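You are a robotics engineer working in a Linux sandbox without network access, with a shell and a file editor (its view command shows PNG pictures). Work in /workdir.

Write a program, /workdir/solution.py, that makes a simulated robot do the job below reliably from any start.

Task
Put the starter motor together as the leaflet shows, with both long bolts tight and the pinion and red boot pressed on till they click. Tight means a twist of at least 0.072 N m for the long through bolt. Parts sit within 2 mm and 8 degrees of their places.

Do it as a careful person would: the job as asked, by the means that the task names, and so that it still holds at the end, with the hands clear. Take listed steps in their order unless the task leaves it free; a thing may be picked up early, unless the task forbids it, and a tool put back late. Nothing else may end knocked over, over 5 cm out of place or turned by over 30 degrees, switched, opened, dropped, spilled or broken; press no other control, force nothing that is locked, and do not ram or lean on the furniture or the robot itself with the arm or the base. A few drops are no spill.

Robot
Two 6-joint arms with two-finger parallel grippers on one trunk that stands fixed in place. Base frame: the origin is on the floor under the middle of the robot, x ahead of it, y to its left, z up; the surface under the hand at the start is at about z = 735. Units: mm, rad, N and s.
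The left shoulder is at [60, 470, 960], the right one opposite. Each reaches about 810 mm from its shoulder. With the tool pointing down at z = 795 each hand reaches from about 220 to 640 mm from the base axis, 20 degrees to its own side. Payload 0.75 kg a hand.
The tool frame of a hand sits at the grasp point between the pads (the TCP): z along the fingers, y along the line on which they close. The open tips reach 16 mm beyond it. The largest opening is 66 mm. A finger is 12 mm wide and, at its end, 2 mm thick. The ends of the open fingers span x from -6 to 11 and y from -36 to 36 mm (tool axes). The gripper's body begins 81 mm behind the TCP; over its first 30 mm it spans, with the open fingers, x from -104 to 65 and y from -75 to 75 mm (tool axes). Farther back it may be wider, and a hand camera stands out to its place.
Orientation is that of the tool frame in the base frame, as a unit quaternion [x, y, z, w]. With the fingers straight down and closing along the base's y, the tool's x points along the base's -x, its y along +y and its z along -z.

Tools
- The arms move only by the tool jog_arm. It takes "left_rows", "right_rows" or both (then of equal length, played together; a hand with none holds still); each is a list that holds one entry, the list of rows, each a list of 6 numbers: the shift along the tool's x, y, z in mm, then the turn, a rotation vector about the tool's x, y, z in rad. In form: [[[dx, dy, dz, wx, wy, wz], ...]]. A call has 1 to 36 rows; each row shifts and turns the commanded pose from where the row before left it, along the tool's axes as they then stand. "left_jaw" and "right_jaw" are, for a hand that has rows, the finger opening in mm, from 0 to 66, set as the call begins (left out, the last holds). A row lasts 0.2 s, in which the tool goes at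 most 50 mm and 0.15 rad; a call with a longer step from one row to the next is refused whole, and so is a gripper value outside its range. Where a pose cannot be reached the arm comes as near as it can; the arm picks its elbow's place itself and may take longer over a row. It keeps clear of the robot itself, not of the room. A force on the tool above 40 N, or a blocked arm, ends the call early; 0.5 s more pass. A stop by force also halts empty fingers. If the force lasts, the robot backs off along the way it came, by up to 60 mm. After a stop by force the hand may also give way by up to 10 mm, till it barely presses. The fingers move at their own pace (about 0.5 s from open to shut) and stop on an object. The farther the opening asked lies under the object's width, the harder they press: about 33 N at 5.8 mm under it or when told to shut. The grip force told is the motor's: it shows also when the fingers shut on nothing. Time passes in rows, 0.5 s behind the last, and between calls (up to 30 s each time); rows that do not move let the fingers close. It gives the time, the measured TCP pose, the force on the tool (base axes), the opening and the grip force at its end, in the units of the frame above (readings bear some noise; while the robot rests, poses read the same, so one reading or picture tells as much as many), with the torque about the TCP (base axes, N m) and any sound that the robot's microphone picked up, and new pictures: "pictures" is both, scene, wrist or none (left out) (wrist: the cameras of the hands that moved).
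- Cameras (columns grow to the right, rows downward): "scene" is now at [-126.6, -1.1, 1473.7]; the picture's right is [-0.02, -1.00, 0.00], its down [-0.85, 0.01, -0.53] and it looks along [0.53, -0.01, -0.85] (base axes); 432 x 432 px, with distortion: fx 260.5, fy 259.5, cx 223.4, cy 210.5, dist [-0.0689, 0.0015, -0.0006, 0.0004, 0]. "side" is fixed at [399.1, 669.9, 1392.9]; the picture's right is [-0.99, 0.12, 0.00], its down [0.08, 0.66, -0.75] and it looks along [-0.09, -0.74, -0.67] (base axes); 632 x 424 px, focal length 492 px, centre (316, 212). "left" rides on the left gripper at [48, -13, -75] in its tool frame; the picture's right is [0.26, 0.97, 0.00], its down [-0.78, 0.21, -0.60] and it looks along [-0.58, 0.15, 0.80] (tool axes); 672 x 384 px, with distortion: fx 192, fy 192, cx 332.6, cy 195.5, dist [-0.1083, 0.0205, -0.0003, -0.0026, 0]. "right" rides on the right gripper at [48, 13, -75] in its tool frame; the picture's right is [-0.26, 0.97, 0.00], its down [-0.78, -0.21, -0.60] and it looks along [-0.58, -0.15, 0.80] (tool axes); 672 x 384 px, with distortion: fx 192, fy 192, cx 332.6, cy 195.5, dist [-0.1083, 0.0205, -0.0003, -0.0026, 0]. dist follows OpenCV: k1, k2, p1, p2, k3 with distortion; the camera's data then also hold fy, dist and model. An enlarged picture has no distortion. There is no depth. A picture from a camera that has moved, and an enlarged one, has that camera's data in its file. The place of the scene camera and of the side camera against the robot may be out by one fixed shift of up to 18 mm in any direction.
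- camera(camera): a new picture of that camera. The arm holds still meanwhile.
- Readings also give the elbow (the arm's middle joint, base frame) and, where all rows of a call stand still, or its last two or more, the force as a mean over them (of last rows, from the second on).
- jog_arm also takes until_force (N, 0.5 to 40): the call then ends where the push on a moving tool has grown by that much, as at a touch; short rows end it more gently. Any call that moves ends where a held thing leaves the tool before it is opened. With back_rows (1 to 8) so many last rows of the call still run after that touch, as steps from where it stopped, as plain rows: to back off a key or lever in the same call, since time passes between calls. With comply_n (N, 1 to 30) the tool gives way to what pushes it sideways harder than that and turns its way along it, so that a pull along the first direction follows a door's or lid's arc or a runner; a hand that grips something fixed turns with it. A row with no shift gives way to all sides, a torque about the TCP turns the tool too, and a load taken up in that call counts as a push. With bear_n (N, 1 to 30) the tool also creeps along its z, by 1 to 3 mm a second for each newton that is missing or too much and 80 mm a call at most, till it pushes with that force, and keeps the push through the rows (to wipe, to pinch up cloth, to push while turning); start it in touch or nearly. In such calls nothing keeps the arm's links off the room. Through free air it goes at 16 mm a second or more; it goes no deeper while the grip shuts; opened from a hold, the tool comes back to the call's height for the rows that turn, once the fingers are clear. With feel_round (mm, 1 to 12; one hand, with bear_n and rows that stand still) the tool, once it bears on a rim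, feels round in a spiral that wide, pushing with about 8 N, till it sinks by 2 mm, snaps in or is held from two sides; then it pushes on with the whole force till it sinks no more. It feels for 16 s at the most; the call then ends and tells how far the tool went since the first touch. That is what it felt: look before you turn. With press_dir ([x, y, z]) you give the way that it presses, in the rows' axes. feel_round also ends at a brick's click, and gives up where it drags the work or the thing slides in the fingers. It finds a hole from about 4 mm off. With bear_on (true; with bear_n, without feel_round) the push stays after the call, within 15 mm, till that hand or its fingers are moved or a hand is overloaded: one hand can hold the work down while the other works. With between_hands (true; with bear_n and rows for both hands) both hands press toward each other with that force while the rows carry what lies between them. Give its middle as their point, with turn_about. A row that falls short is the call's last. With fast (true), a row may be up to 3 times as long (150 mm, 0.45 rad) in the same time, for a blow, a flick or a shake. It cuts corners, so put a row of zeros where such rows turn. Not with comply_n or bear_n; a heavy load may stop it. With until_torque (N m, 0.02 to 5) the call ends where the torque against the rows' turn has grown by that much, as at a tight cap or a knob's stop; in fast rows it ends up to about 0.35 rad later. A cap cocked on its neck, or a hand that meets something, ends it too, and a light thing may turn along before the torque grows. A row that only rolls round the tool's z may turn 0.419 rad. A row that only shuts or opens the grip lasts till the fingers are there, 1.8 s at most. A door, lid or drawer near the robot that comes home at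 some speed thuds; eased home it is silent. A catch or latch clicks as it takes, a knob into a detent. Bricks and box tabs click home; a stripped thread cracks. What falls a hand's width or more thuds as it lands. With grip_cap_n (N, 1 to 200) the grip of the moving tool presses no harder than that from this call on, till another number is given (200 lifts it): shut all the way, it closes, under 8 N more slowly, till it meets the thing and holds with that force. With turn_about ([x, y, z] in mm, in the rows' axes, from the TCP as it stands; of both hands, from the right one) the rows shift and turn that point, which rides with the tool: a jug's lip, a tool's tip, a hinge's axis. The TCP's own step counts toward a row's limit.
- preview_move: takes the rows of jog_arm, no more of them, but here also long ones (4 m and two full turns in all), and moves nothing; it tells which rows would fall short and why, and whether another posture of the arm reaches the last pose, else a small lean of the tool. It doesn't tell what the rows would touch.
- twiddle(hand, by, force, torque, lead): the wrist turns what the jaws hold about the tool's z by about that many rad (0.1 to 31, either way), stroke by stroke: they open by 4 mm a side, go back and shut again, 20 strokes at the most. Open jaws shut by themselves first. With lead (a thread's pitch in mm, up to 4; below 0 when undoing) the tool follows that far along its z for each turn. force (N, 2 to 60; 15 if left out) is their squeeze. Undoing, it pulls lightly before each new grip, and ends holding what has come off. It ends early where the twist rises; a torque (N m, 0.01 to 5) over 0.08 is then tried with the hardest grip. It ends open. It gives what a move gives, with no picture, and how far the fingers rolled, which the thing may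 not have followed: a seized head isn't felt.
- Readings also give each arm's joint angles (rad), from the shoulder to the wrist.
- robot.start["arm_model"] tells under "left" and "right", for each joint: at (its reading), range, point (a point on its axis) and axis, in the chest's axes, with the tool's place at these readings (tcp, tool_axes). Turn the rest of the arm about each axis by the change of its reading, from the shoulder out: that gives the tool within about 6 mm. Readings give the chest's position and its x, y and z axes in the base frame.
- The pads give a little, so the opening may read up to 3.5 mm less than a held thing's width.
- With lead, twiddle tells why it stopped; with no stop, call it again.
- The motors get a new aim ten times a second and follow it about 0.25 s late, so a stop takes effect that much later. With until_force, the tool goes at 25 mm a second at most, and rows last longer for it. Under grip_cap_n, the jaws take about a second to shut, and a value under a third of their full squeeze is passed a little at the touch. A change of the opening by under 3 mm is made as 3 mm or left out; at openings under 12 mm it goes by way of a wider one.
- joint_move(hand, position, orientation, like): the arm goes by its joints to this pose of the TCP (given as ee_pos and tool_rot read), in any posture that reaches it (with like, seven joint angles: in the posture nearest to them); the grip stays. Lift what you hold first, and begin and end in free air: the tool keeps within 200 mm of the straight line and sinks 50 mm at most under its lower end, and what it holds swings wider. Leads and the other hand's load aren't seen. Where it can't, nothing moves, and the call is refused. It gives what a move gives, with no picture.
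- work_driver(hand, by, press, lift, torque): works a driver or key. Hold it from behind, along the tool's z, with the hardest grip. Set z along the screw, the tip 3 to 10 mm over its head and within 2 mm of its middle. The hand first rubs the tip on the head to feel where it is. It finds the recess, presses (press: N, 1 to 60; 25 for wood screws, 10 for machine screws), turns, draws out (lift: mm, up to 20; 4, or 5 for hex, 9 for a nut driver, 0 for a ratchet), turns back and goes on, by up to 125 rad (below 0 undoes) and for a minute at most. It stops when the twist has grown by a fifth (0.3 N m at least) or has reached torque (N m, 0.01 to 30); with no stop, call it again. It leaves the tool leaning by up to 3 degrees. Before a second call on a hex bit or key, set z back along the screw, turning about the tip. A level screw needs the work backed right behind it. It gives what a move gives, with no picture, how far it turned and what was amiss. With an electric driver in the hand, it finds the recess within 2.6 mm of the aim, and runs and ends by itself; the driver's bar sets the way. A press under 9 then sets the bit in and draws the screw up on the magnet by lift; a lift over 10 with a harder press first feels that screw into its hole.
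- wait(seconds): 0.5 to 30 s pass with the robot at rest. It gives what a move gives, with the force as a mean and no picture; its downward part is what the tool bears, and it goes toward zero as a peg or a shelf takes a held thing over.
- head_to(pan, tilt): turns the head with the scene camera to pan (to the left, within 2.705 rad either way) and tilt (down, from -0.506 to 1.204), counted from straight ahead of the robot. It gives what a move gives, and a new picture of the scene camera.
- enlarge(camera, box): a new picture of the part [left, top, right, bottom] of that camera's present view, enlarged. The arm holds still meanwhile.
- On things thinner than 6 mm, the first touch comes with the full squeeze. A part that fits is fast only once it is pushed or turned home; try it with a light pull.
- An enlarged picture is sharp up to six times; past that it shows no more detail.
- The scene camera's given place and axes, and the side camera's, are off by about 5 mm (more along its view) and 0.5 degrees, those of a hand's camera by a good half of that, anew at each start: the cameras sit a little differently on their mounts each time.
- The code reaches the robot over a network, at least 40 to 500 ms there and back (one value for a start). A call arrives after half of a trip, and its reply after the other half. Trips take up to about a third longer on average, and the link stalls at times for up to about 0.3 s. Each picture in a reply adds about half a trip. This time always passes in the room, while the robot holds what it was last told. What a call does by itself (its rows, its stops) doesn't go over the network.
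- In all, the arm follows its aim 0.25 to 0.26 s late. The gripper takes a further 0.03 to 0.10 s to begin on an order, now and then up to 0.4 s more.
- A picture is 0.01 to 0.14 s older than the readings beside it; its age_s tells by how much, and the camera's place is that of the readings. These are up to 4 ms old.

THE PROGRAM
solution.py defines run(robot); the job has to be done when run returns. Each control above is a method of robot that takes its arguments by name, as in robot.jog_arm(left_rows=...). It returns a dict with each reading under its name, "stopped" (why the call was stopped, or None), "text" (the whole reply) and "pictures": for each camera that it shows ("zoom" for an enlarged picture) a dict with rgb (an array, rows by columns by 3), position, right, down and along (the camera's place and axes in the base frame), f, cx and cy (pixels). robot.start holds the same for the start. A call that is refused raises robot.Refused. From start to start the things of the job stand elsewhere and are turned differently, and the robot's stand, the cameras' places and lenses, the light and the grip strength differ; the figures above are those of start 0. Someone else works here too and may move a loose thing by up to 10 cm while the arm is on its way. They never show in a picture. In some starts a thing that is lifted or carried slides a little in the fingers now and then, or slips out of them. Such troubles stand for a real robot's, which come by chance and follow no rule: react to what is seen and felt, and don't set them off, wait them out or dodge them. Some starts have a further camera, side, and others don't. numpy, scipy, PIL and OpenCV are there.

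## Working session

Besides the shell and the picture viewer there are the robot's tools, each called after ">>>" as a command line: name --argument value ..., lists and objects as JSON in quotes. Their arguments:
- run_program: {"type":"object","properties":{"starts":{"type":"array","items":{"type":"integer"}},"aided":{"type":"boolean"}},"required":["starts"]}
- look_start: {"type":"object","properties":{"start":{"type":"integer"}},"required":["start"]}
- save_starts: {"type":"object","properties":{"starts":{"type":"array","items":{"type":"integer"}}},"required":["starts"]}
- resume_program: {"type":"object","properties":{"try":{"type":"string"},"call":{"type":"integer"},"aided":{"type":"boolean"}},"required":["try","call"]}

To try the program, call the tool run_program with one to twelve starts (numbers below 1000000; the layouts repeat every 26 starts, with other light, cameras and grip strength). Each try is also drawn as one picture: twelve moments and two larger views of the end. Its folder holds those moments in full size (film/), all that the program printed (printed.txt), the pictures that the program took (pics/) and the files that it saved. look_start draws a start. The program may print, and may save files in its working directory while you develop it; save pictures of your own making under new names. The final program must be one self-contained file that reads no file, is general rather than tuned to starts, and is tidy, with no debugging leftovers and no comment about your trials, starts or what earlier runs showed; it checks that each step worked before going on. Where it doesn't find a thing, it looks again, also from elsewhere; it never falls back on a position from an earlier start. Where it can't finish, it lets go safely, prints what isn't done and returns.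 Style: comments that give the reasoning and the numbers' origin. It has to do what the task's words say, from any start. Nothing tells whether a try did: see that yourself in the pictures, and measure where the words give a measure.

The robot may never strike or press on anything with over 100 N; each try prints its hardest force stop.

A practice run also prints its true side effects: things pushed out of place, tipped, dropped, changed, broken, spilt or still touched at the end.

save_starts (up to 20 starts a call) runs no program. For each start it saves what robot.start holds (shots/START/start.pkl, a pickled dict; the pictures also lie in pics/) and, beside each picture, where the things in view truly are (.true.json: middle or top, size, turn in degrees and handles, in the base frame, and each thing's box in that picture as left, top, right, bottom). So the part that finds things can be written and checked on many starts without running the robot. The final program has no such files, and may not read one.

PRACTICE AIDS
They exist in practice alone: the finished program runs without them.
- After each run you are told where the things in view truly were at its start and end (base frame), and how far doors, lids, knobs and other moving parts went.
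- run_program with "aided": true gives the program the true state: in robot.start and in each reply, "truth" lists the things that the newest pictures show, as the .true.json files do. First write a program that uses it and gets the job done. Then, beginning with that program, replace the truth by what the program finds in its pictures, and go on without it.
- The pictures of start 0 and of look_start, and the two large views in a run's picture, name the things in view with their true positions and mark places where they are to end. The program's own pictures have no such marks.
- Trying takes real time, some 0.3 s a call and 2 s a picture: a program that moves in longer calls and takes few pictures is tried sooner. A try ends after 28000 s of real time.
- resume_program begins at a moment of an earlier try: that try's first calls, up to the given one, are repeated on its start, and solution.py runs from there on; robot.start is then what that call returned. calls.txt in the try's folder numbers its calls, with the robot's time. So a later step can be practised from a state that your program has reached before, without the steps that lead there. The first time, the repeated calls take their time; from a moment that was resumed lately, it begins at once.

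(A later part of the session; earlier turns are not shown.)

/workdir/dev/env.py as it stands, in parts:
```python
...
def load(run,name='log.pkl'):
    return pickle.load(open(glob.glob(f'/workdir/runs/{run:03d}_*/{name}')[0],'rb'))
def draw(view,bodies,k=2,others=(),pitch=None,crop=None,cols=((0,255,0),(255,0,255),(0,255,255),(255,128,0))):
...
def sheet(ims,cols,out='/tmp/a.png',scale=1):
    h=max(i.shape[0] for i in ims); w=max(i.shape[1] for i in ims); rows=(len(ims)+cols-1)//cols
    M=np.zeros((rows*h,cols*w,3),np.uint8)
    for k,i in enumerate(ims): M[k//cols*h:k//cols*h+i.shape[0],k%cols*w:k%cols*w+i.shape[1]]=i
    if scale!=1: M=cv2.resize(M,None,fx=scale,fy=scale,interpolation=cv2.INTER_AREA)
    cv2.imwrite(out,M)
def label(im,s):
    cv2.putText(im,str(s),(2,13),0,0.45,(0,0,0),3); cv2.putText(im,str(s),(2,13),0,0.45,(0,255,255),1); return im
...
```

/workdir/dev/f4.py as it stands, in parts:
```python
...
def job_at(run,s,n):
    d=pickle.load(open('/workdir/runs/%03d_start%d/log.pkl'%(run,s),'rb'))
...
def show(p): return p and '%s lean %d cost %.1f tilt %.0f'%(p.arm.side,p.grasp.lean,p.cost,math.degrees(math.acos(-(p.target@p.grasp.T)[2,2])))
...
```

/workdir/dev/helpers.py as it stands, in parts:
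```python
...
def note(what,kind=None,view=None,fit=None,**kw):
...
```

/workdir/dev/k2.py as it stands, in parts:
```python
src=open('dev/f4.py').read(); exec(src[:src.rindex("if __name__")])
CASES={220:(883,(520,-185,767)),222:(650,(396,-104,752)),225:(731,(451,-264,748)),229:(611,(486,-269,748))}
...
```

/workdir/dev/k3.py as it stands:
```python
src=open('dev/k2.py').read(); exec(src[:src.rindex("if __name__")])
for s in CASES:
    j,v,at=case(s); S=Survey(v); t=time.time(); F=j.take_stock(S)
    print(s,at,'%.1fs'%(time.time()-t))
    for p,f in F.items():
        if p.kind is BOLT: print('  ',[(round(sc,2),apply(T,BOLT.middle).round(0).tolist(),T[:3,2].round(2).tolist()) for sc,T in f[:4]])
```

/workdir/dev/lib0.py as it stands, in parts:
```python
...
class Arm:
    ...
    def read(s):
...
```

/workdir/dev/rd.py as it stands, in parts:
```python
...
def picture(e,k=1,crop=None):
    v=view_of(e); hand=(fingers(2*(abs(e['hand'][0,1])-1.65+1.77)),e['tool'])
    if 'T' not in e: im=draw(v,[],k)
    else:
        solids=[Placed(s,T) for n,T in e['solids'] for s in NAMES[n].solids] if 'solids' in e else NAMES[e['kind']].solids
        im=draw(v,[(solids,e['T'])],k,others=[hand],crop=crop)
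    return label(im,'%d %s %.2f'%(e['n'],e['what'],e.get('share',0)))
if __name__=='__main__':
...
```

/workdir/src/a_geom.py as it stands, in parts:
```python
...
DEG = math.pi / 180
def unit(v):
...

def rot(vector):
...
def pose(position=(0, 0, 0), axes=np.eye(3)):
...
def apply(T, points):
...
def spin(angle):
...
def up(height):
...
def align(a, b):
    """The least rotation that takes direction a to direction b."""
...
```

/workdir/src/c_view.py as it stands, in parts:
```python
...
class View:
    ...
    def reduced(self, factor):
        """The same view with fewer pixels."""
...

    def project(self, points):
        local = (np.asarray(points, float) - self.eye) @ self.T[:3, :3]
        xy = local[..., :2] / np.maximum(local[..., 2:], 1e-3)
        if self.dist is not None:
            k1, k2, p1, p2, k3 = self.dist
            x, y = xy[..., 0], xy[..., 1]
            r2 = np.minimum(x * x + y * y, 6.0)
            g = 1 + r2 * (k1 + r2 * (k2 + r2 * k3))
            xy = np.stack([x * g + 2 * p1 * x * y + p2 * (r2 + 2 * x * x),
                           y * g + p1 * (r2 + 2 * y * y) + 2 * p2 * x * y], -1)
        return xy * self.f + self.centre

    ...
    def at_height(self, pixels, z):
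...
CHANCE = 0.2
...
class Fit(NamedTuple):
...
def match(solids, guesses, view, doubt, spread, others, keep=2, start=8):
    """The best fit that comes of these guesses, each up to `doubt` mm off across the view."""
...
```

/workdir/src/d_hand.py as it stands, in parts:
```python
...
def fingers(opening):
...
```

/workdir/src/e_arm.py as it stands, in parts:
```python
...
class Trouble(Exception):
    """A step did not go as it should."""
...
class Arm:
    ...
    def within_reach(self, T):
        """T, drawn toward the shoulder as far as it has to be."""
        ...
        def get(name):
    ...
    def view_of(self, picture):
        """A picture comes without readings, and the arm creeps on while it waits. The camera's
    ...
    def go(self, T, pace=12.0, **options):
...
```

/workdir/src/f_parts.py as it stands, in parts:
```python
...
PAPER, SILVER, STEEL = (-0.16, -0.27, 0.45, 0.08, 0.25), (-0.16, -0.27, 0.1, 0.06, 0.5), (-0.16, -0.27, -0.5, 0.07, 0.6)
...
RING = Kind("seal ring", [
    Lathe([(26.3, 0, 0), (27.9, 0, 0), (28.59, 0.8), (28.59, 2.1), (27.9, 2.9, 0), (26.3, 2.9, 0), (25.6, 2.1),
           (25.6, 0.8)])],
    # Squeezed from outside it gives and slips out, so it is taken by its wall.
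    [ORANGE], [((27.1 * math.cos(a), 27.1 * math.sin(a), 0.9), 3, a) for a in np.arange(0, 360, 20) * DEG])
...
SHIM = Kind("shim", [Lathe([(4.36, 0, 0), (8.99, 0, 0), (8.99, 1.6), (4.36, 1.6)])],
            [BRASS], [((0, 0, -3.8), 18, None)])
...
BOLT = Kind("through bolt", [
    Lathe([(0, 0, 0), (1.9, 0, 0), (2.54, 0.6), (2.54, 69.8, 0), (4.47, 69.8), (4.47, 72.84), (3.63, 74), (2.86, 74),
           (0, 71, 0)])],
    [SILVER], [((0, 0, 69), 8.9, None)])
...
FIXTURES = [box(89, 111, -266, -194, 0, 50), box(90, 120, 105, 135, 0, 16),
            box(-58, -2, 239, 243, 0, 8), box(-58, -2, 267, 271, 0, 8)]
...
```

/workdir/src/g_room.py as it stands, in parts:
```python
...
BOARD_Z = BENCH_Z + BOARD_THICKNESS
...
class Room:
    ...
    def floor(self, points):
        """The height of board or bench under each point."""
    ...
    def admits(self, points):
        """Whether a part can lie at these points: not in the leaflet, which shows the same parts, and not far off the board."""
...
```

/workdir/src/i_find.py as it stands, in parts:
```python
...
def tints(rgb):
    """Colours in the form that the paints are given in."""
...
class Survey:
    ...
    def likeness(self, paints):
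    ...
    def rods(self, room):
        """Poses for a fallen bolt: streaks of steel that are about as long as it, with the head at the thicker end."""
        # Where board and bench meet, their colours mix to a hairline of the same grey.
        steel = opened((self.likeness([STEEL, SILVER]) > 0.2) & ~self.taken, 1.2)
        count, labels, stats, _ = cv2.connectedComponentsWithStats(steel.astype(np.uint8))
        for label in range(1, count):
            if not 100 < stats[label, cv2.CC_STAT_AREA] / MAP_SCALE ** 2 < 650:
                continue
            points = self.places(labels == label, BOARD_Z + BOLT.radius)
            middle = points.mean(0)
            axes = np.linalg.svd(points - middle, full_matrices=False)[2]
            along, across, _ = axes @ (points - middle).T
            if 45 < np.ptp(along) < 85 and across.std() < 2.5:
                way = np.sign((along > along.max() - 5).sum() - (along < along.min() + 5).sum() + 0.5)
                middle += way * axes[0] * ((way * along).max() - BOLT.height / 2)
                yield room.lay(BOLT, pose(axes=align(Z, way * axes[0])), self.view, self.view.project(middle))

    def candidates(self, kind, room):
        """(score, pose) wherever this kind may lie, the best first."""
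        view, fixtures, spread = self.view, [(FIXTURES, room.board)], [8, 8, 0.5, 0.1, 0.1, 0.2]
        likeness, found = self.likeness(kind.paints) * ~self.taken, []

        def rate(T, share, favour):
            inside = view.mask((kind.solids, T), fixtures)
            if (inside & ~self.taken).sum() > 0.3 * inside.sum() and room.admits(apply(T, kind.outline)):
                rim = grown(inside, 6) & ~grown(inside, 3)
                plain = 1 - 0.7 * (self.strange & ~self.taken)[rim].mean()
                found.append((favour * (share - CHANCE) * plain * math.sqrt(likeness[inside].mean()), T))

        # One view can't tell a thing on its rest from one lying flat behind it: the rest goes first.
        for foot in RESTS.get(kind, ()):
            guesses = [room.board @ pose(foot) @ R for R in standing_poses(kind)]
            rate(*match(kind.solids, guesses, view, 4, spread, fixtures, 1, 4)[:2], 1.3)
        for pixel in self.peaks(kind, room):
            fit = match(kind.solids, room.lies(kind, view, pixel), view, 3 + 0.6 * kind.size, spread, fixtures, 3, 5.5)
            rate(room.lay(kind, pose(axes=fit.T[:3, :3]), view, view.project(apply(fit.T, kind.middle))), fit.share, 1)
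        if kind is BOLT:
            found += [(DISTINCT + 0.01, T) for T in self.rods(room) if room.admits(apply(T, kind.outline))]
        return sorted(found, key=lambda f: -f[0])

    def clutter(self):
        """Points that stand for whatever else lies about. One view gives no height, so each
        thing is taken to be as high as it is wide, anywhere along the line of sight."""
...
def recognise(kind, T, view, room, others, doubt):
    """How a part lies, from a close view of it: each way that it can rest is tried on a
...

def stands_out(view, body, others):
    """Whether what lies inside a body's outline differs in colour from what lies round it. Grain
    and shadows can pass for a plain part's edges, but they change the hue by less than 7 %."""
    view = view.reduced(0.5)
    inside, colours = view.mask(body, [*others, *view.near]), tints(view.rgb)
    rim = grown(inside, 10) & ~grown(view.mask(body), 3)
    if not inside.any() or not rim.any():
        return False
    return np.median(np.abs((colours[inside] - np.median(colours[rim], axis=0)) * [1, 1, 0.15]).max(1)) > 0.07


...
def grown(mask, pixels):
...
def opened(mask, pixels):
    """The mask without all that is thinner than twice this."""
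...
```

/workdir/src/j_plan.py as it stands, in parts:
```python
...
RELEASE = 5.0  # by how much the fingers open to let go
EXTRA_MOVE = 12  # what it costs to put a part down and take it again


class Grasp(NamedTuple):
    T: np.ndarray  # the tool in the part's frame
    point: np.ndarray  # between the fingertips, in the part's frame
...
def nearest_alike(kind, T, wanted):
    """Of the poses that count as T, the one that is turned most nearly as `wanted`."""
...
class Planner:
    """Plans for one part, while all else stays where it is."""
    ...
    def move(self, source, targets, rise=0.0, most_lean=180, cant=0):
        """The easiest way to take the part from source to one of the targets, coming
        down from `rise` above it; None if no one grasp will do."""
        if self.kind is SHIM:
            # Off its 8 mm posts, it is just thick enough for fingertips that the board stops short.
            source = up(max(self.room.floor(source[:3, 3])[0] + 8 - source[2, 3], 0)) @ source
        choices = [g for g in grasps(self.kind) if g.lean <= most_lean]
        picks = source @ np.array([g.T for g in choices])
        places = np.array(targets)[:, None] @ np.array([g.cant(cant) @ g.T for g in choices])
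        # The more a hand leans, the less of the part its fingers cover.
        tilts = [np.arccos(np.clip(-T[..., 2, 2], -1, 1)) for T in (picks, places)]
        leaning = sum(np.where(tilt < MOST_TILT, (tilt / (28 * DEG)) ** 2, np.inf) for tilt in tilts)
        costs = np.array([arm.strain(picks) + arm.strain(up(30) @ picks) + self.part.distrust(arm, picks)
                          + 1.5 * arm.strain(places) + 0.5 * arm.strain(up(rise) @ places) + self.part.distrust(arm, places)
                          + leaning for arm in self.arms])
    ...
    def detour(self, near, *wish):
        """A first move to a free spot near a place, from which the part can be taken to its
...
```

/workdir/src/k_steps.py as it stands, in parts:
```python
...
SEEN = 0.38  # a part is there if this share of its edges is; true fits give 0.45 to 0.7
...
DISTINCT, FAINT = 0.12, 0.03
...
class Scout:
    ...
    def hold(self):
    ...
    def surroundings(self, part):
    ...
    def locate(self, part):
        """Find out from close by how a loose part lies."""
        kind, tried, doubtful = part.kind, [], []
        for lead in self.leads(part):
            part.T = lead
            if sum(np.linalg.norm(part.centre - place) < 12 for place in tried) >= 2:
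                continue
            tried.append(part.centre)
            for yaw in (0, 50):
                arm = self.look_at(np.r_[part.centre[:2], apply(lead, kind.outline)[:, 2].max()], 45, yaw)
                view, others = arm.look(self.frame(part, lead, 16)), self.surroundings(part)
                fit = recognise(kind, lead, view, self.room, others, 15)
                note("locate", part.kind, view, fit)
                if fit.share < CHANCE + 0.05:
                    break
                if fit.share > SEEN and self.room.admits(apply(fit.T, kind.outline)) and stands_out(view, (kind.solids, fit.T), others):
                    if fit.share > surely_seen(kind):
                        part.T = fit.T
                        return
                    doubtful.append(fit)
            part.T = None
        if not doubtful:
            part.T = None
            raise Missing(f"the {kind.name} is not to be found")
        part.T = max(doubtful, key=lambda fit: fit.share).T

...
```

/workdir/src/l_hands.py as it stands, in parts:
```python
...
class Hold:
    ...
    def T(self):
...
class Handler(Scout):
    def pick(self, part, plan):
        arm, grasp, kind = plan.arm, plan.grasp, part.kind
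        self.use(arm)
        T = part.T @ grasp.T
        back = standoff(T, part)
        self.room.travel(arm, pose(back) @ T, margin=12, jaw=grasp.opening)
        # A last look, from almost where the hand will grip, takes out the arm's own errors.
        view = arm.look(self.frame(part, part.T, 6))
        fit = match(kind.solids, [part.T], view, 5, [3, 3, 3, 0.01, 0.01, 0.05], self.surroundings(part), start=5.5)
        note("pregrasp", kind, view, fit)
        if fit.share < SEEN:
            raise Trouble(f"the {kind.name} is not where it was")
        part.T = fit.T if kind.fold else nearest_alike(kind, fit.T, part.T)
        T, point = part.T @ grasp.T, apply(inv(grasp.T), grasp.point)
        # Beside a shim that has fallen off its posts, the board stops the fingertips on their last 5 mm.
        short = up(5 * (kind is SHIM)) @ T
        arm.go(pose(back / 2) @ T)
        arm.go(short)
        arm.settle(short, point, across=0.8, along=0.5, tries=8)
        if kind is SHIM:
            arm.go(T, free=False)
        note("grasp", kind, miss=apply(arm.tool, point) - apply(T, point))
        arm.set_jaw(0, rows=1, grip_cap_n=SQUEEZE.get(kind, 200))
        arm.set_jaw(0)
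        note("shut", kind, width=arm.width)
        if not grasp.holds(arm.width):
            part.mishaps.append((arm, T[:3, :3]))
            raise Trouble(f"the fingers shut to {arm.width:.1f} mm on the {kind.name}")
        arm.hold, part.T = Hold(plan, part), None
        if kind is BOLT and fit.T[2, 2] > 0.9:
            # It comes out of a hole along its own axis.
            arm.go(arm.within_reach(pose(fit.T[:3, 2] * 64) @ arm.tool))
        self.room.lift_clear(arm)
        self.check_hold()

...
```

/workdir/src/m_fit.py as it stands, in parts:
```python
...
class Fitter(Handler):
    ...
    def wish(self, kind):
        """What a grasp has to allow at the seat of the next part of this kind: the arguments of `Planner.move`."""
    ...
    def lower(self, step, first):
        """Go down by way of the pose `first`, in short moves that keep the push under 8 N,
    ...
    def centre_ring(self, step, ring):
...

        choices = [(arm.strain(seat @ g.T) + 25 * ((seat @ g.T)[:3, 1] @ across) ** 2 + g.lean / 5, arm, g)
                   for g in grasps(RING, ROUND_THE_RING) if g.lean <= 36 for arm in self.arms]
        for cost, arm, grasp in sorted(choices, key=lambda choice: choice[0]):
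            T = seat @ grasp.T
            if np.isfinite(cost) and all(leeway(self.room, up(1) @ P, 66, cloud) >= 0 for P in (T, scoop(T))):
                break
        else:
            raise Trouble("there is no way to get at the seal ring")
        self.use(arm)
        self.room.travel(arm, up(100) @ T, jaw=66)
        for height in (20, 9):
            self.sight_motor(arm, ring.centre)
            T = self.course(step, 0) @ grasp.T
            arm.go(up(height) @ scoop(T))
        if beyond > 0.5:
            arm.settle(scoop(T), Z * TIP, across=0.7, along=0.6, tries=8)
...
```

View /tmp/a.png

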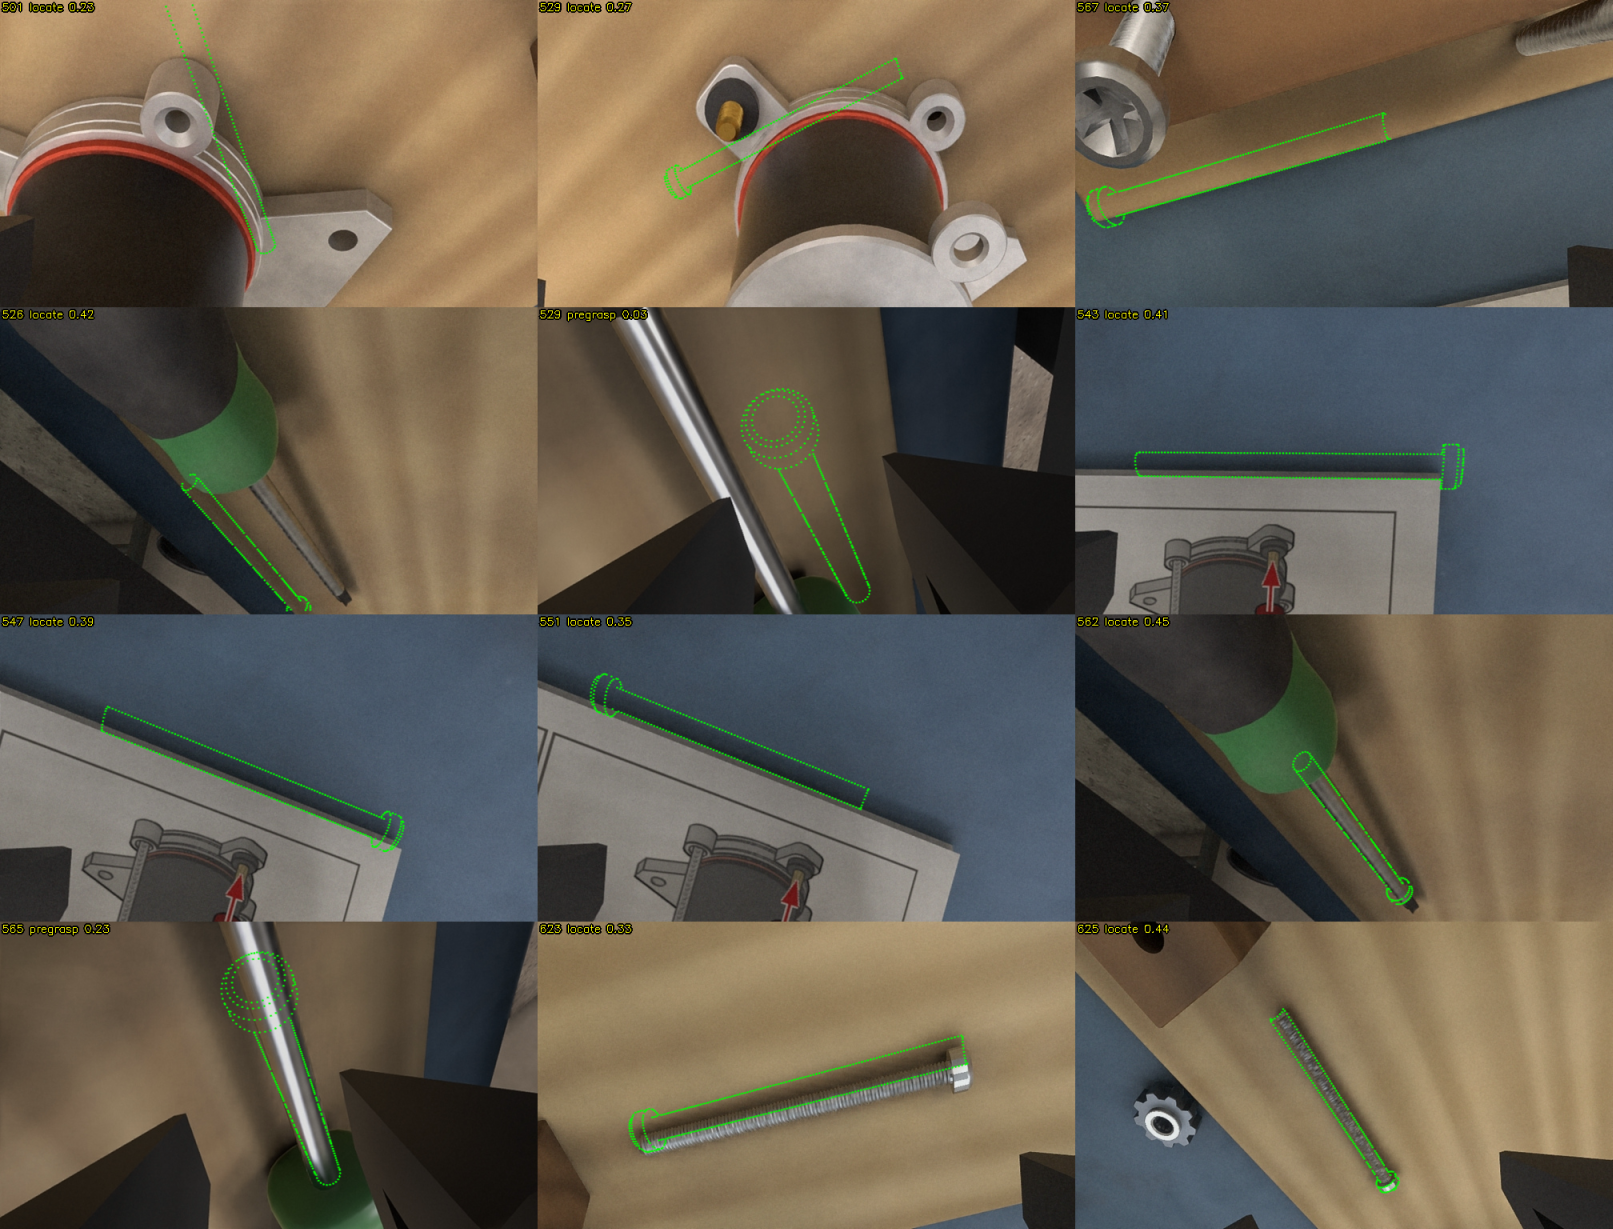

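```bash
cd /workdir && python3 - <<'EOF'
def sub(f,a,b):
    s=open(f).read(); assert s.count(a)==1,(f,a,s.count(a)); open(f,'w').write(s.replace(a,b))
sub('src/c_view.py','''    def project(self, points):
''','''    def unshaded(self):
        """The same view in hues alone. A bolt that is seen from the side shows its
        outline only so: its thread is striped, and as dark as its shadow."""
        view = self.reduced(0.6)
        rgb = cv2.GaussianBlur(view.rgb.astype(np.float32), (0, 0), 0.8) + 8
        view.rgb = 120 * rgb / rgb.mean(2, keepdims=True)
        return view

    def project(self, points):
''')
sub('src/i_find.py','''            if 45 < np.ptp(along) < 85 and across.std() < 2.5:
                way = np.sign((along > along.max() - 5).sum() - (along < along.min() + 5).sum() + 0.5)
''','''            ends = np.array([(along < along.min() + 6).sum(), (along > along.max() - 6).sum()])
            if 45 < np.ptp(along) < 85 and across.std() < 2.5 and ends.max() > 1.2 * len(along) * 6 / np.ptp(along):
                way = 2 * ends.argmax() - 1
''')
sub('src/i_find.py','DISTINCT + 0.01','1.5 * DISTINCT')
EOF
python3 dev/k3.py | cut -c1-330; cat > dev/k5.py <<'EOF'
src=open('dev/f4.py').read(); exec(src[:src.rindex("if __name__")])
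ims=[]
for f,s,ns,L in (('073',229,(623,625),pose((492,-267,749),align(Z,Y))@pose(-BOLT.middle)),('060',29,(563,),None),('073',222,(739,674),None),('073',225,(751,),None)):
    d=pickle.load(open('/workdir/runs/%s_start%d/log.pkl'%(f,s),'rb')); room=Room()
    for e in d['log']:
        if e['tag']=='note' and e['n'] in ns and 'pic' in e:
            v=view_of(e); v.near=[(fingers(66),e['tool'])]; room.board=e['board']; lead=e['T'] if L is None else L
            for name,w in (('red',v.reduced(.4)),('hue',v.unshaded())):
                fit=recognise(BOLT,lead,w,room,[],15); print(s,e['n'],name,round(fit.share,2),apply(fit.T,BOLT.middle).round(1),fit.T[:3,2].round(2))
                w.rgb=w.rgb.clip(0,255).astype(np.uint8)
                ims.append(label(draw(w,[(BOLT.solids,fit.T)],400/w.width),'%d %s %.2f'%(e['n'],name,fit.share)))
sheet(ims,4)
EOF
rm -f /tmp/a.png; time python3 dev/k5.py
```

```text
220 [ 520. -185.  767.] 7.5s
   [(np.float64(0.34), [480.0, -243.0, 784.0], [0.01, -0.03, 1.0]), (np.float64(0.28), [482.0, -245.0, 782.0], [0.02, -0.01, 1.0]), (np.float64(0.21), [515.0, -254.0, 750.0], [-0.87, 0.49, -0.01]), (np.float64(0.16), [615.0, -76.0, 739.0], [-0.07, -1.0, 0.01])]
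   [(np.float64(0.16), [615.0, -76.0, 739.0], [-0.07, -1.0, 0.01]), (np.float64(0.11), [622.0, 275.0, 741.0], [0.07, 1.0, -0.03]), (np.float64(0.11), [610.0, -12.0, 739.0], [-0.05, -1.0, 0.01]), (np.float64(0.11), [648.0, 130.0, 772.0], [0.06, 0.07, -1.0])]
222 [ 396. -104.  752.] 6.5s
   [(np.float64(0.35), [505.0, -267.0, 784.0], [-0.03, -0.05, 1.0]), (np.float64(0.31), [507.0, -269.0, 782.0], [-0.02, -0.03, 1.0]), (0.18, [404.0, -81.0, 749.0], [-0.61, -0.79, 0.0]), (np.float64(0.15), [652.0, -225.0, 739.0], [0.09, -1.0, 0.03])]
   [(0.18, [404.0, -81.0, 749.0], [-0.61, -0.79, 0.0]), (np.float64(0.15), [652.0, -225.0, 739.0], [0.09, -1.0, 0.03]), (np.float64(0.13), [596.0, 124.0, 740.0], [-0.11, 0.99, -0.03]), (np.float64(0.08), [396.0, -85.0, 754.0], [0.67, 0.73, -0.14])]
225 [ 451. -264.  748.] 6.7s
   [(np.float64(0.33), [491.0, -278.0, 783.0], [0.02, -0.04, 1.0]), (np.float64(0.29), [493.0, -278.0, 782.0], [-0.01, -0.03, 1.0]), (0.18, [457.0, -258.0, 749.0], [-0.25, -0.97, 0.0]), (np.float64(0.12), [615.0, -225.0, 741.0], [-0.11, -0.99, 0.1])]
   [(0.18, [457.0, -258.0, 749.0], [-0.25, -0.97, 0.0]), (np.float64(0.12), [615.0, -225.0, 741.0], [-0.11, -0.99, 0.1]), (np.float64(0.12), [615.0, -225.0, 741.0], [-0.12, -0.99, 0.1]), (np.float64(0.08), [618.0, -253.0, 772.0], [0.05, -0.14, -0.99])]
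229 [ 486. -269.  748.] 7.4s
   [(np.float64(0.39), [492.0, -383.0, 783.0], [-0.01, -0.02, 1.0]), (np.float64(0.28), [494.0, -384.0, 782.0], [-0.01, -0.02, 1.0]), (0.18, [492.0, -267.0, 749.0], [0.04, 1.0, 0.0]), (np.float64(0.07), [488.0, -266.0, 749.0], [-0.02, -1.0, 0.02])]
   [(0.18, [492.0, -267.0, 749.0], [0.04, 1.0, 0.0]), (np.float64(0.08), [485.0, -267.0, 753.0], [0.08, -0.99, -0.1]), (np.float64(0.07), [488.0, -266.0, 749.0], [-0.02, -1.0, 0.02]), (np.float64(0.05), [680.0, 94.0, 741.0], [0.97, 0.23, -0.05])]
229 623 red 0.5 [ 492.8 -269.9  740.5] [ 0. -1. -0.]
229 623 hue 0.27 [ 510.4 -258.7  716. ] [ 0.19 -0.91 -0.36]
229 625 red 0.55 [ 495.  -260.6  739.9] [-0.02  1.   -0.  ]
229 625 hue 0.46 [ 499.3 -247.2  721.6] [ 0.01  1.   -0.  ]
29 563 red 0.41 [ 462.8 -276.   749.7] [ 0.05 -1.    0.02]
29 563 hue 0.19 [ 464.2 -285.7  745.8] [ 0.06 -1.    0.01]
222 674 red 0.6 [581.6 117.3 762.5] [-0.13  0.99 -0.  ]
222 674 hue 0.3 [579.7 116.1 762.3] [-0.14  0.99  0.  ]
222 739 red 0.61 [ 311.9 -185.6  707.4] [-0.02  1.    0.  ]
222 739 hue 0.57 [ 299.9 -202.4  745.3] [-0.01  1.    0.  ]
225 751 red 0.57 [ 592.8 -214.6  782.7] [0. 1. 0.]
225 751 hue 0.3 [ 601.6 -222.7  763.9] [ 0.01  1.   -0.03]
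real	0m6.178s
user	0m6.401s
sys	0m0.288s
```

View /tmp/a.png

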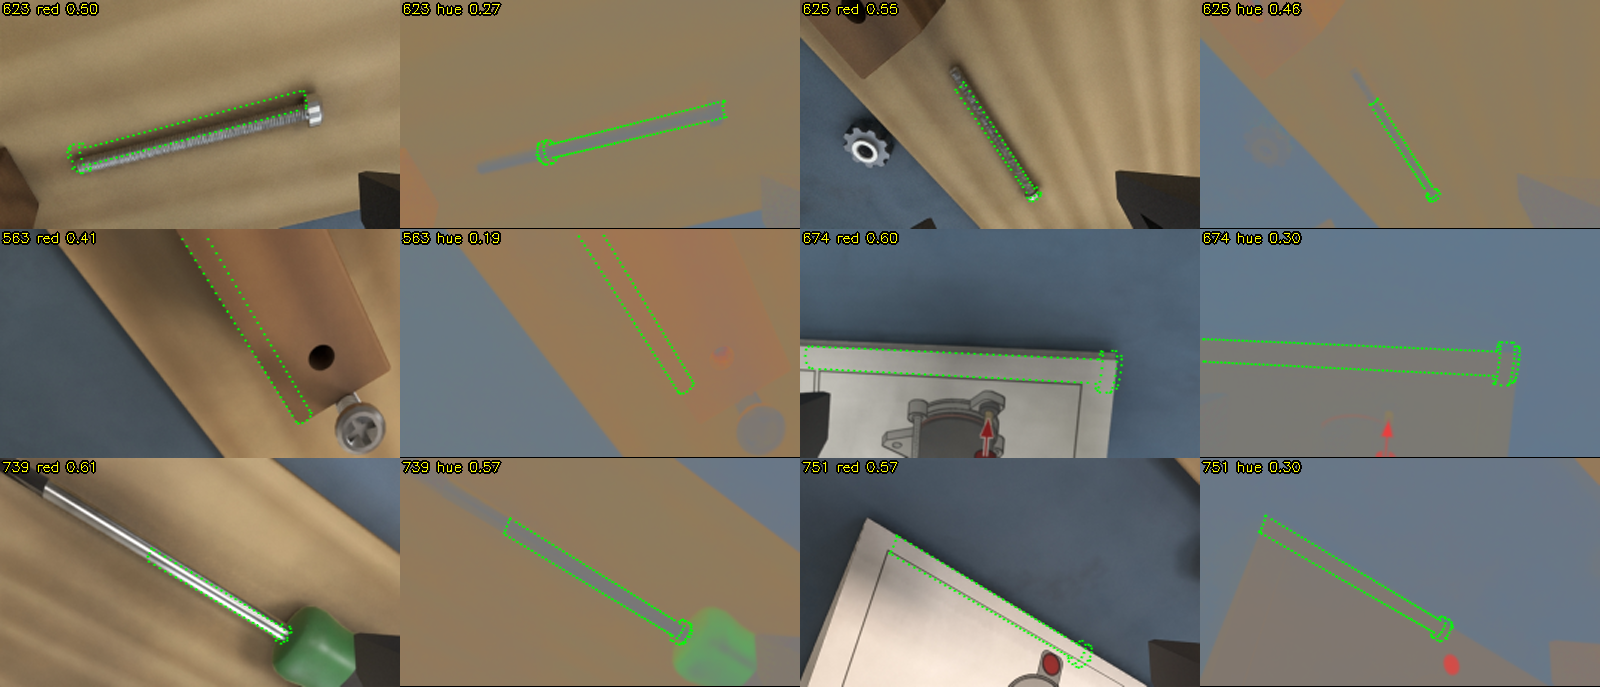

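```bash
cd /workdir && cp bak/src_16/c_view.py bak/src_16/i_find.py src/ && python3 - <<'EOF'
def sub(f,a,b):
    s=open(f).read(); assert s.count(a)==1,(f,a,s.count(a)); open(f,'w').write(s.replace(a,b))
sub('src/i_find.py','''        return sorted(found, key=lambda f: -f[0])
''','''        if kind is BOLT:
            # Where board and bench meet, their colours mix to a hairline of the same grey.
            steel = opened((self.likeness([STEEL, SILVER]) > 0.2) & ~self.taken, 1.2)
            found += [(1.5 * DISTINCT, T) for T in rods(view, steel, room) if room.admits(apply(T, kind.outline))]
        return sorted(found, key=lambda f: -f[0])
''')
sub('src/i_find.py','''def stands_out(view, body, others):
''','''def rods(view, mask, room, like=None):
    """Poses for a fallen bolt: the streaks in this mask that are about as long as it.
    The head is at the thicker end, or at the same end as in the pose `like`."""
    _, labels, stats, _ = cv2.connectedComponentsWithStats(mask.astype(np.uint8))
    for label in 1 + np.flatnonzero(stats[1:, cv2.CC_STAT_AREA] > 200):
        pixels = np.argwhere(labels == label)[:, ::-1]
        level = room.floor(view.at_height(pixels.mean(0), BOARD_Z))[0] + BOLT.radius
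        points = view.at_height(pixels, level)
        middle = points.mean(0)
        axes = np.linalg.eigh(np.cov(points.T))[1].T[::-1]
        along, across, _ = axes @ (points - middle).T
        if not 45 < np.ptp(along) < 88 or across.std() > 2.5:
            continue
        ends = [np.ptp(across[way * along > (way * along).max() - 6]) for way in (-1, 1)]
        if like is not None or max(ends) > 1.25 * np.ptp(across[np.abs(along) < 4]):
            axis = axes[0] * np.sign(ends[1] - ends[0] + 1e-6 if like is None else axes[0] @ like[:3, 2])
            T = pose(middle, align(Z, axis)) @ pose(-BOLT.middle)
            drawn = view.at_height(view.project(apply(T, BOLT.outline)), level)
            yield pose(axis * ((points @ axis).max() - (drawn @ axis).max())) @ T


def fallen_bolt(T, view, room, others, turned_so=False):
    """The pose of a bolt that lies near T, or None. Seen from the side it shows no good
    edges, since its thread is striped and as dark as its shadow; so it is told by its hue."""
    view = view.reduced(0.5)
    hues = tints(view.rgb)[..., :2]
    mask = np.linalg.norm(hues - np.median(hues, axis=(0, 1)), axis=2) > 0.11
    for body in (*others, *view.near):
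        mask &= ~grown(view.mask(body), 3)
    return next((P for P in rods(view, opened(mask, 1.2), room, T if turned_so else None)
                 if np.linalg.norm(apply(P, BOLT.middle) - apply(T, BOLT.middle)) < 30), None)


def stands_out(view, body, others):
''')
sub('src/k_steps.py','''                fit = recognise(kind, lead, view, self.room, others, 15)
''','''                if kind is BOLT and abs(lead[2, 2]) < 0.5:
                    part.T = fallen_bolt(lead, view, self.room, others)
                    note("fallen", kind, view, None if part.T is None else Fit(part.T, 1, 1, None))
                    if part.T is not None:
                        return
                    part.T = lead
                    continue
                fit = recognise(kind, lead, view, self.room, others, 15)
''')
sub('src/k_steps.py','''                if fit.share < CHANCE + 0.05:
''','''                # Any straight edge or shaft passes for a lying bolt.
                if fit.share < CHANCE + 0.05 or (kind is BOLT and abs(fit.T[2, 2]) < 0.5):
''')
sub('src/l_hands.py','''        fit = match(kind.solids, [part.T], view, 5, [3, 3, 3, 0.01, 0.01, 0.05], self.surroundings(part), start=5.5)
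        note("pregrasp", kind, view, fit)
        if fit.share < SEEN:
            raise Trouble(f"the {kind.name} is not where it was")
        part.T = fit.T if kind.fold else nearest_alike(kind, fit.T, part.T)
''','''        if kind is BOLT and abs(part.T[2, 2]) < 0.5:
            seen = fallen_bolt(part.T, view, self.room, self.surroundings(part), turned_so=True)
            note("fallen", kind, view, None if seen is None else Fit(seen, 1, 1, None))
        else:
            fit = match(kind.solids, [part.T], view, 5, [3, 3, 3, 0.01, 0.01, 0.05], self.surroundings(part), start=5.5)
            note("pregrasp", kind, view, fit)
            seen = fit.T if fit.share > SEEN else None
        if seen is None:
            raise Trouble(f"the {kind.name} is not where it was")
        part.T = seen if kind.fold else nearest_alike(kind, seen, part.T)
''')
sub('src/l_hands.py','''        if kind is BOLT and fit.T[2, 2] > 0.9:
            # It comes out of a hole along its own axis.
            arm.go(arm.within_reach(pose(fit.T[:3, 2] * 64) @ arm.tool))
''','''        if kind is BOLT and seen[2, 2] > 0.9:
            # It comes out of a hole along its own axis.
            arm.go(arm.within_reach(pose(seen[:3, 2] * 64) @ arm.tool))
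''')
sub('src/j_plan.py','''        if self.kind is SHIM:
            # Off its 8 mm posts, it is just thick enough for fingertips that the board stops short.
            source = up(max(self.room.floor(source[:3, 3])[0] + 8 - source[2, 3], 0)) @ source
''','''        points = apply(source, self.kind.outline)
        if np.ptp(points[:, 2]) < 10:
            source = up(max(self.room.floor(points).min() + STOPPED_SHORT.get(self.kind, 0) - points[:, 2].min(), 0)) @ source
''')
sub('src/j_plan.py','''EXTRA_MOVE = 12  # what it costs to put a part down and take it again
''','''EXTRA_MOVE = 12  # what it costs to put a part down and take it again
# A flat part on the bare board is just thick enough for fingertips that the board stops short.
# So it is planned for as if it lay this much higher (the shim: as on its posts), and never as lower.
STOPPED_SHORT = {SHIM: 8, RING: 2.5, BOLT: 1.5}
''')
EOF
grep -n "def align" -A8 src/a_geom.py
cat > dev/k5.py <<'EOF'
src=open('dev/f4.py').read(); exec(src[:src.rindex("if __name__")])
ims=[]
for f,s,ns,L in (('073',229,(623,625,681),None),('073',222,(739,674),None),('073',225,(751,),None),('063',145,(562,),None)):
    d=pickle.load(open('/workdir/runs/%s_start%d/log.pkl'%(f,s),'rb')); room=Room()
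    for e in d['log']:
        if e['tag']=='note' and e['n'] in ns and 'pic' in e:
            v=view_of(e); v.near=[(fingers(66),e['tool'])]; room.board=e['board']; t=time.time()
            T=fallen_bolt(e['T'],v,room,[(FIXTURES,room.board)]); print(s,e['n'],None if T is None else (apply(T,BOLT.middle).round(1),T[:3,2].round(2)),'%.1fs'%(time.time()-t))
            ims.append(label(draw(v,[] if T is None else [(BOLT.solids,T)],1),'%d'%e['n']))
sheet(ims[:2],2)
j=job_at(73,229,611)
for a in j.arms:
    if a.hold: a.hold.part.T=None; a.hold=None
part=[p for p in j.room.parts if p.kind is BOLT and p.T is None][0]; w=j.wish(BOLT)
for at in ((492,-267),(404,-160)):
  for yaw in (0,90,180,270):
    part.T=pose((*at,749.5))@spin(yaw*DEG)@pose(axes=rot(Y*90*DEG))@pose(-BOLT.middle); t=time.time()
    P=Planner(j.room,j.arms,part); p=P.move(part.T,*w); print('lying',at,yaw,show(p),p and p.grasp.slack,'%.0fs'%(time.time()-t))
d=pickle.load(open('/workdir/runs/073_start220/log.pkl','rb')); n=[e['n'] for e in d['log'] if e.get('what')=='trouble' and 'seal ring' in e['why'] and 'no way' in e['why']]; print(n)
j=job_at(73,220,n[0]); part=[p for p in j.room.parts if p.kind is RING][0]; print(part.T[:3,3],show(Planner(j.room,j.arms,part).move(part.T,*j.wish(RING))))
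EOF
rm -f /tmp/a.png; time python3 dev/k5.py;  python3 dev/k3.py | cut -c1-250
```

```text
71:def align(a, b):
72-    """The least rotation that takes direction a to direction b."""
73-    axis = np.cross(a, b)
74-    if np.linalg.norm(axis) < 1e-9:
75-        axis = np.cross(a, X if abs(a[0]) < 0.9 else Y)
76-    return rot(unit(axis) * angle_between(a, b))
77-
78-
79-def wrap(angle, period=2 * math.pi):
229 623 (array([ 492. , -267.7,  749.5]), array([0.02, 1.  , 0.  ])) 0.1s
229 625 (array([ 492.2, -268.2,  749.5]), array([0.01, 1.  , 0.  ])) 0.1s
229 681 None 0.0s
222 674 None 0.1s
222 739 None 0.0s
225 751 None 0.1s
145 562 None 0.1s
lying (492, -267) 0 None None 0s
lying (492, -267) 90 None None 0s
lying (492, -267) 180 None None 0s
lying (492, -267) 270 None None 0s
lying (404, -160) 0 None None 0s
lying (404, -160) 90 None None 0s
lying (404, -160) 180 right lean 48 cost 20.7 tilt 48 2.5 0s
lying (404, -160) 270 right lean 48 cost 16.4 tilt 48 5.0 1s
[433, 486, 533, 597]
[372.29  -7.44 759.18] None
220 [ 520. -185.  767.] 7.1s
   [(np.float64(0.34), [480.0, -243.0, 784.0], [0.01, -0.03, 1.0]), (np.float64(0.28), [482.0, -245.0, 782.0], [0.02, -0.01, 1.0]), (np.float64(0.21), [515.0, -254.0, 750.0], [-0.87, 0.49, -0.01]), (np.float64(0.16), [615.0, -76.0, 739.0], [-0.07, -1
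   [(np.float64(0.16), [615.0, -76.0, 739.0], [-0.07, -1.0, 0.01]), (np.float64(0.11), [622.0, 275.0, 741.0], [0.07, 1.0, -0.03]), (np.float64(0.11), [610.0, -12.0, 739.0], [-0.05, -1.0, 0.01]), (np.float64(0.11), [648.0, 130.0, 772.0], [0.06, 0.07, 
222 [ 396. -104.  752.] 6.6s
   [(np.float64(0.35), [505.0, -267.0, 784.0], [-0.03, -0.05, 1.0]), (np.float64(0.31), [507.0, -269.0, 782.0], [-0.02, -0.03, 1.0]), (0.18, [404.0, -81.0, 749.0], [-0.61, -0.79, 0.0]), (np.float64(0.15), [652.0, -225.0, 739.0], [0.09, -1.0, 0.03])]
   [(0.18, [404.0, -81.0, 749.0], [-0.61, -0.79, 0.0]), (np.float64(0.15), [652.0, -225.0, 739.0], [0.09, -1.0, 0.03]), (np.float64(0.13), [596.0, 124.0, 740.0], [-0.11, 0.99, -0.03]), (np.float64(0.08), [396.0, -85.0, 754.0], [0.67, 0.73, -0.14])]
225 [ 451. -264.  748.] 6.7s
   [(np.float64(0.33), [491.0, -278.0, 783.0], [0.02, -0.04, 1.0]), (np.float64(0.29), [493.0, -278.0, 782.0], [-0.01, -0.03, 1.0]), (0.18, [541.0, -194.0, 739.0], [0.01, -1.0, 0.0]), (0.18, [457.0, -257.0, 749.0], [-0.25, -0.97, 0.0])]
   [(0.18, [541.0, -194.0, 739.0], [0.01, -1.0, 0.0]), (0.18, [457.0, -257.0, 749.0], [-0.25, -0.97, 0.0]), (np.float64(0.12), [615.0, -225.0, 741.0], [-0.11, -0.99, 0.1]), (np.float64(0.12), [615.0, -225.0, 741.0], [-0.12, -0.99, 0.1])]
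229 [ 486. -269.  748.] 7.0s
   [(np.float64(0.39), [492.0, -383.0, 783.0], [-0.01, -0.02, 1.0]), (np.float64(0.28), [494.0, -384.0, 782.0], [-0.01, -0.02, 1.0]), (0.18, [492.0, -268.0, 749.0], [0.04, 1.0, 0.0]), (np.float64(0.07), [488.0, -266.0, 749.0], [-0.02, -1.0, 0.02])]
   [(0.18, [492.0, -268.0, 749.0], [0.04, 1.0, 0.0]), (np.float64(0.08), [485.0, -267.0, 753.0], [0.08, -0.99, -0.1]), (np.float64(0.07), [488.0, -266.0, 749.0], [-0.02, -1.0, 0.02]), (np.float64(0.05), [680.0, 94.0, 741.0], [0.97, 0.23, -0.05])]
real	0m5.337s
user	0m5.852s
sys	0m0.258s
```

View /tmp/a.png

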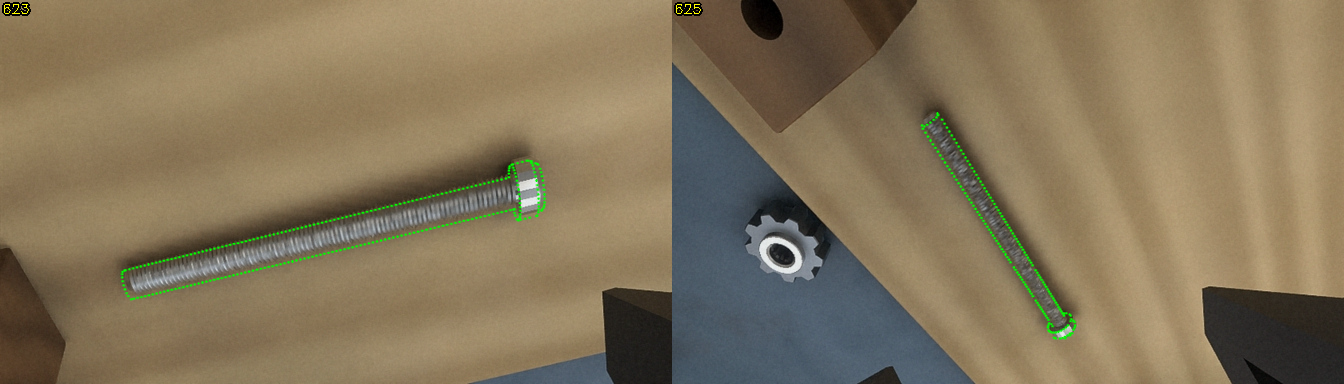

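```bash
cd /workdir; rm -f /tmp/a.png; python3 dev/rd.py 73 220 0-9999 | grep -n "drop ring" ; python3 dev/rd.py 73 220 300-440 locate,inspect | grep -v "^ *lower" | cut -c1-170 | head -50; cat > dev/k6.py <<'EOF'
src=open('dev/f4.py').read(); exec(src[:src.rindex("if __name__")])
for s,n,mid,ax in ((229,611,(492,-268),(0.02,1)),(225,731,(457,-257),(-.25,-.97)),(222,650,(404,-81),(-.61,-.79))):
    j=job_at(73,s,n)
    for a in j.arms:
        if a.hold: a.hold.part.T=None; a.hold=None
    part=[p for p in j.room.parts if p.kind is BOLT and p.T is None][0]; w=j.wish(BOLT)
    part.T=pose((*mid,749.5),align(Z,unit(np.r_[ax,0])))@pose(-BOLT.middle); t=time.time()
    P=Planner(j.room,j.arms,part); p=P.move(part.T,*w); D=P.detour((part.centre+j.bracket.centre)/2,*w); print(s,show(p),'|',show(D),D and D.target[:3,2:].T.round(2),'%.0fs'%(time.time()-t))
EOF
python3 dev/k6.py
```

```text
151:374 701s drop ring at=[14.5 103.0 119.4]
304 576s grasp armat [-0.1 0.3 -0.6]
306 579s shut armat width=34.50
308 582s hold armat [-0.3 0.0 -0.8|-0.0 -0.2 0.0] 0.54
309 584s drop armat at=[113.6 181.1 61.9]
310 586s trouble  why=test drop of the armature
324 616s locate armat 0.56
324 616s plan armat cost=0.54 arm=left lean=12
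326 619s pregrasp armat 0.53
330 627s grasp armat [0.3 -0.2 -0.4]
332 630s shut armat width=34.80
334 632s hold armat [0.3 0.6 -0.2|-0.6 0.1 0.1] 0.54
336 637s hold armat [0.1 -0.3 -0.1|0.3 0.0 -0.1] 0.52
337 637s motor brack [0.6 -0.4 -0.1|-0.3 0.1 -0.2] 0.51
340 643s hold armat [0.2 -0.0 -0.1|0.0 0.1 -0.0] 0.54
341 643s motor brack [-0.1 0.3 -0.2|0.2 0.0 0.0] 0.52
343 648s settled armat [0.3 0.1 0.4]
347 652s hold armat [1.4 -0.3 -0.5|0.4 1.7 -0.1] 0.53
348 652s motor brack [-0.1 -0.1 0.0|0.1 -0.0 -0.0] 0.55
353 662s settled armat [0.6 -1.4 1.7]
361 674s motor brack [1.5 -1.7 -0.0|-0.2 -0.1 0.7] 0.60
362 674s inspect armat [-0.7 0.2 0.2|0.4 0.5 0.0] free=[-0.8 0.3 0.3|0.5 0.6 0.0] free_share=0.53 0.53
362 674s begin  task=7
364 682s locate ring 0.70
364 682s plan ring cost=1.16 arm=left lean=0
366 688s pregrasp ring 0.65
369 692s grasp ring [0.4 -0.7 0.3]
371 695s shut ring width=2.40
373 697s hold ring [-1.4 -1.1 -2.4|1.1 -0.4 0.0] 0.61
374 701s drop ring at=[14.5 103.0 119.4]
375 jog_arm {'left_jaw': 16.4} ['heard: thud']
375 703s trouble  why=test drop of the seal ring
380 712s motor brack [-0.4 0.0 0.6|0.6 0.4 -0.1] 0.52
381 712s inspect ring [-1.7 1.8 3.8|-1.3 -0.8 0.0] free=[-1.7 1.9 4.0|-1.4 -1.0 -0.1] free_share=0.38 0.38
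383 718s motor brack [-0.1 0.2 -0.4|-0.1 0.2 0.1] 0.49
384 718s inspect ring [-2.6 0.3 4.0|-0.5 -0.6 -0.0] free=[-2.7 0.4 4.2|-0.5 -0.1 -0.1] free_share=0.41 0.40
386 726s motor brack [0.5 -0.2 0.1|-0.1 -0.2 -0.3] 0.56
388 732s motor brack [-0.2 -0.4 -0.4|-0.4 -0.3 0.1] 0.55
400 753s centre ring [0.3 -0.1 -0.3|-0.2 -0.2 0.1] lean=18 cost=4.29 ring=[-2.7 0.4 0.0]
404 758s motor brack [0.5 -0.1 -0.1|-0.0 -0.2 0.1] 0.56
405 758s inspect ring [0.1 2.5 1.3|-0.7 -0.7 -0.0] free=[0.2 3.1 1.5|-0.6 -0.3 0.1] free_share=0.34 0.33
407 766s motor brack [-0.4 0.4 -0.0|0.4 0.2 0.2] 0.49
408 766s inspect ring [-2.6 0.4 4.1|-0.4 -0.4 -0.0] free=[-2.7 0.4 4.5|-0.3 0.3 -0.0] free_share=0.41 0.40
410 775s motor brack [0.6 -0.2 0.4|-0.1 -0.0 -0.2] 0.57
412 779s motor brack [-0.2 -0.2 0.0|-0.4 -0.1 0.0] 0.56
423 799s centre ring [0.4 -0.0 -0.5|0.1 -0.1 -0.0] lean=18 cost=4.21 ring=[-2.7 0.4 0.0]
424 jog_arm {'left_jaw': 57.2} ['stopped in row 1 (left hand): the held thing left the tool; the commanded pose is now the measured one']
428 805s motor brack [0.4 -0.4 -0.4|-0.0 -0.2 -0.0] 0.52
429 805s inspect ring [0.1 2.3 1.1|-1.5 -0.5 -0.0] free=[0.4 2.8 1.5|-1.1 0.0 -0.0] free_share=0.35 0.35
432 819s motor brack [0.3 0.0 -0.1|0.2 0.1 0.1] 0.47
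433 819s inspect ring [-0.1 -2.5 3.4|0.7 0.7 -0.0] free=[-0.1 -2.7 3.8|-0.2 0.9 0.0] free_share=0.37 0.37
229 None | right lean 90 cost 18.5 tilt 0 [[   0.16   -0.99    0.  ]
 [ 385.92 -311.97  749.44]] 9s
225 right lean 48 cost 13.4 tilt 48 | right lean 90 cost 19.2 tilt 0 [[   0.16   -0.99    0.  ]
 [ 344.53 -187.56  749.44]] 6s
222 None | right lean 78 cost 26.4 tilt 19 [[   0.59   -0.81    0.  ]
 [ 320.71 -189.58  749.44]] 9s
```

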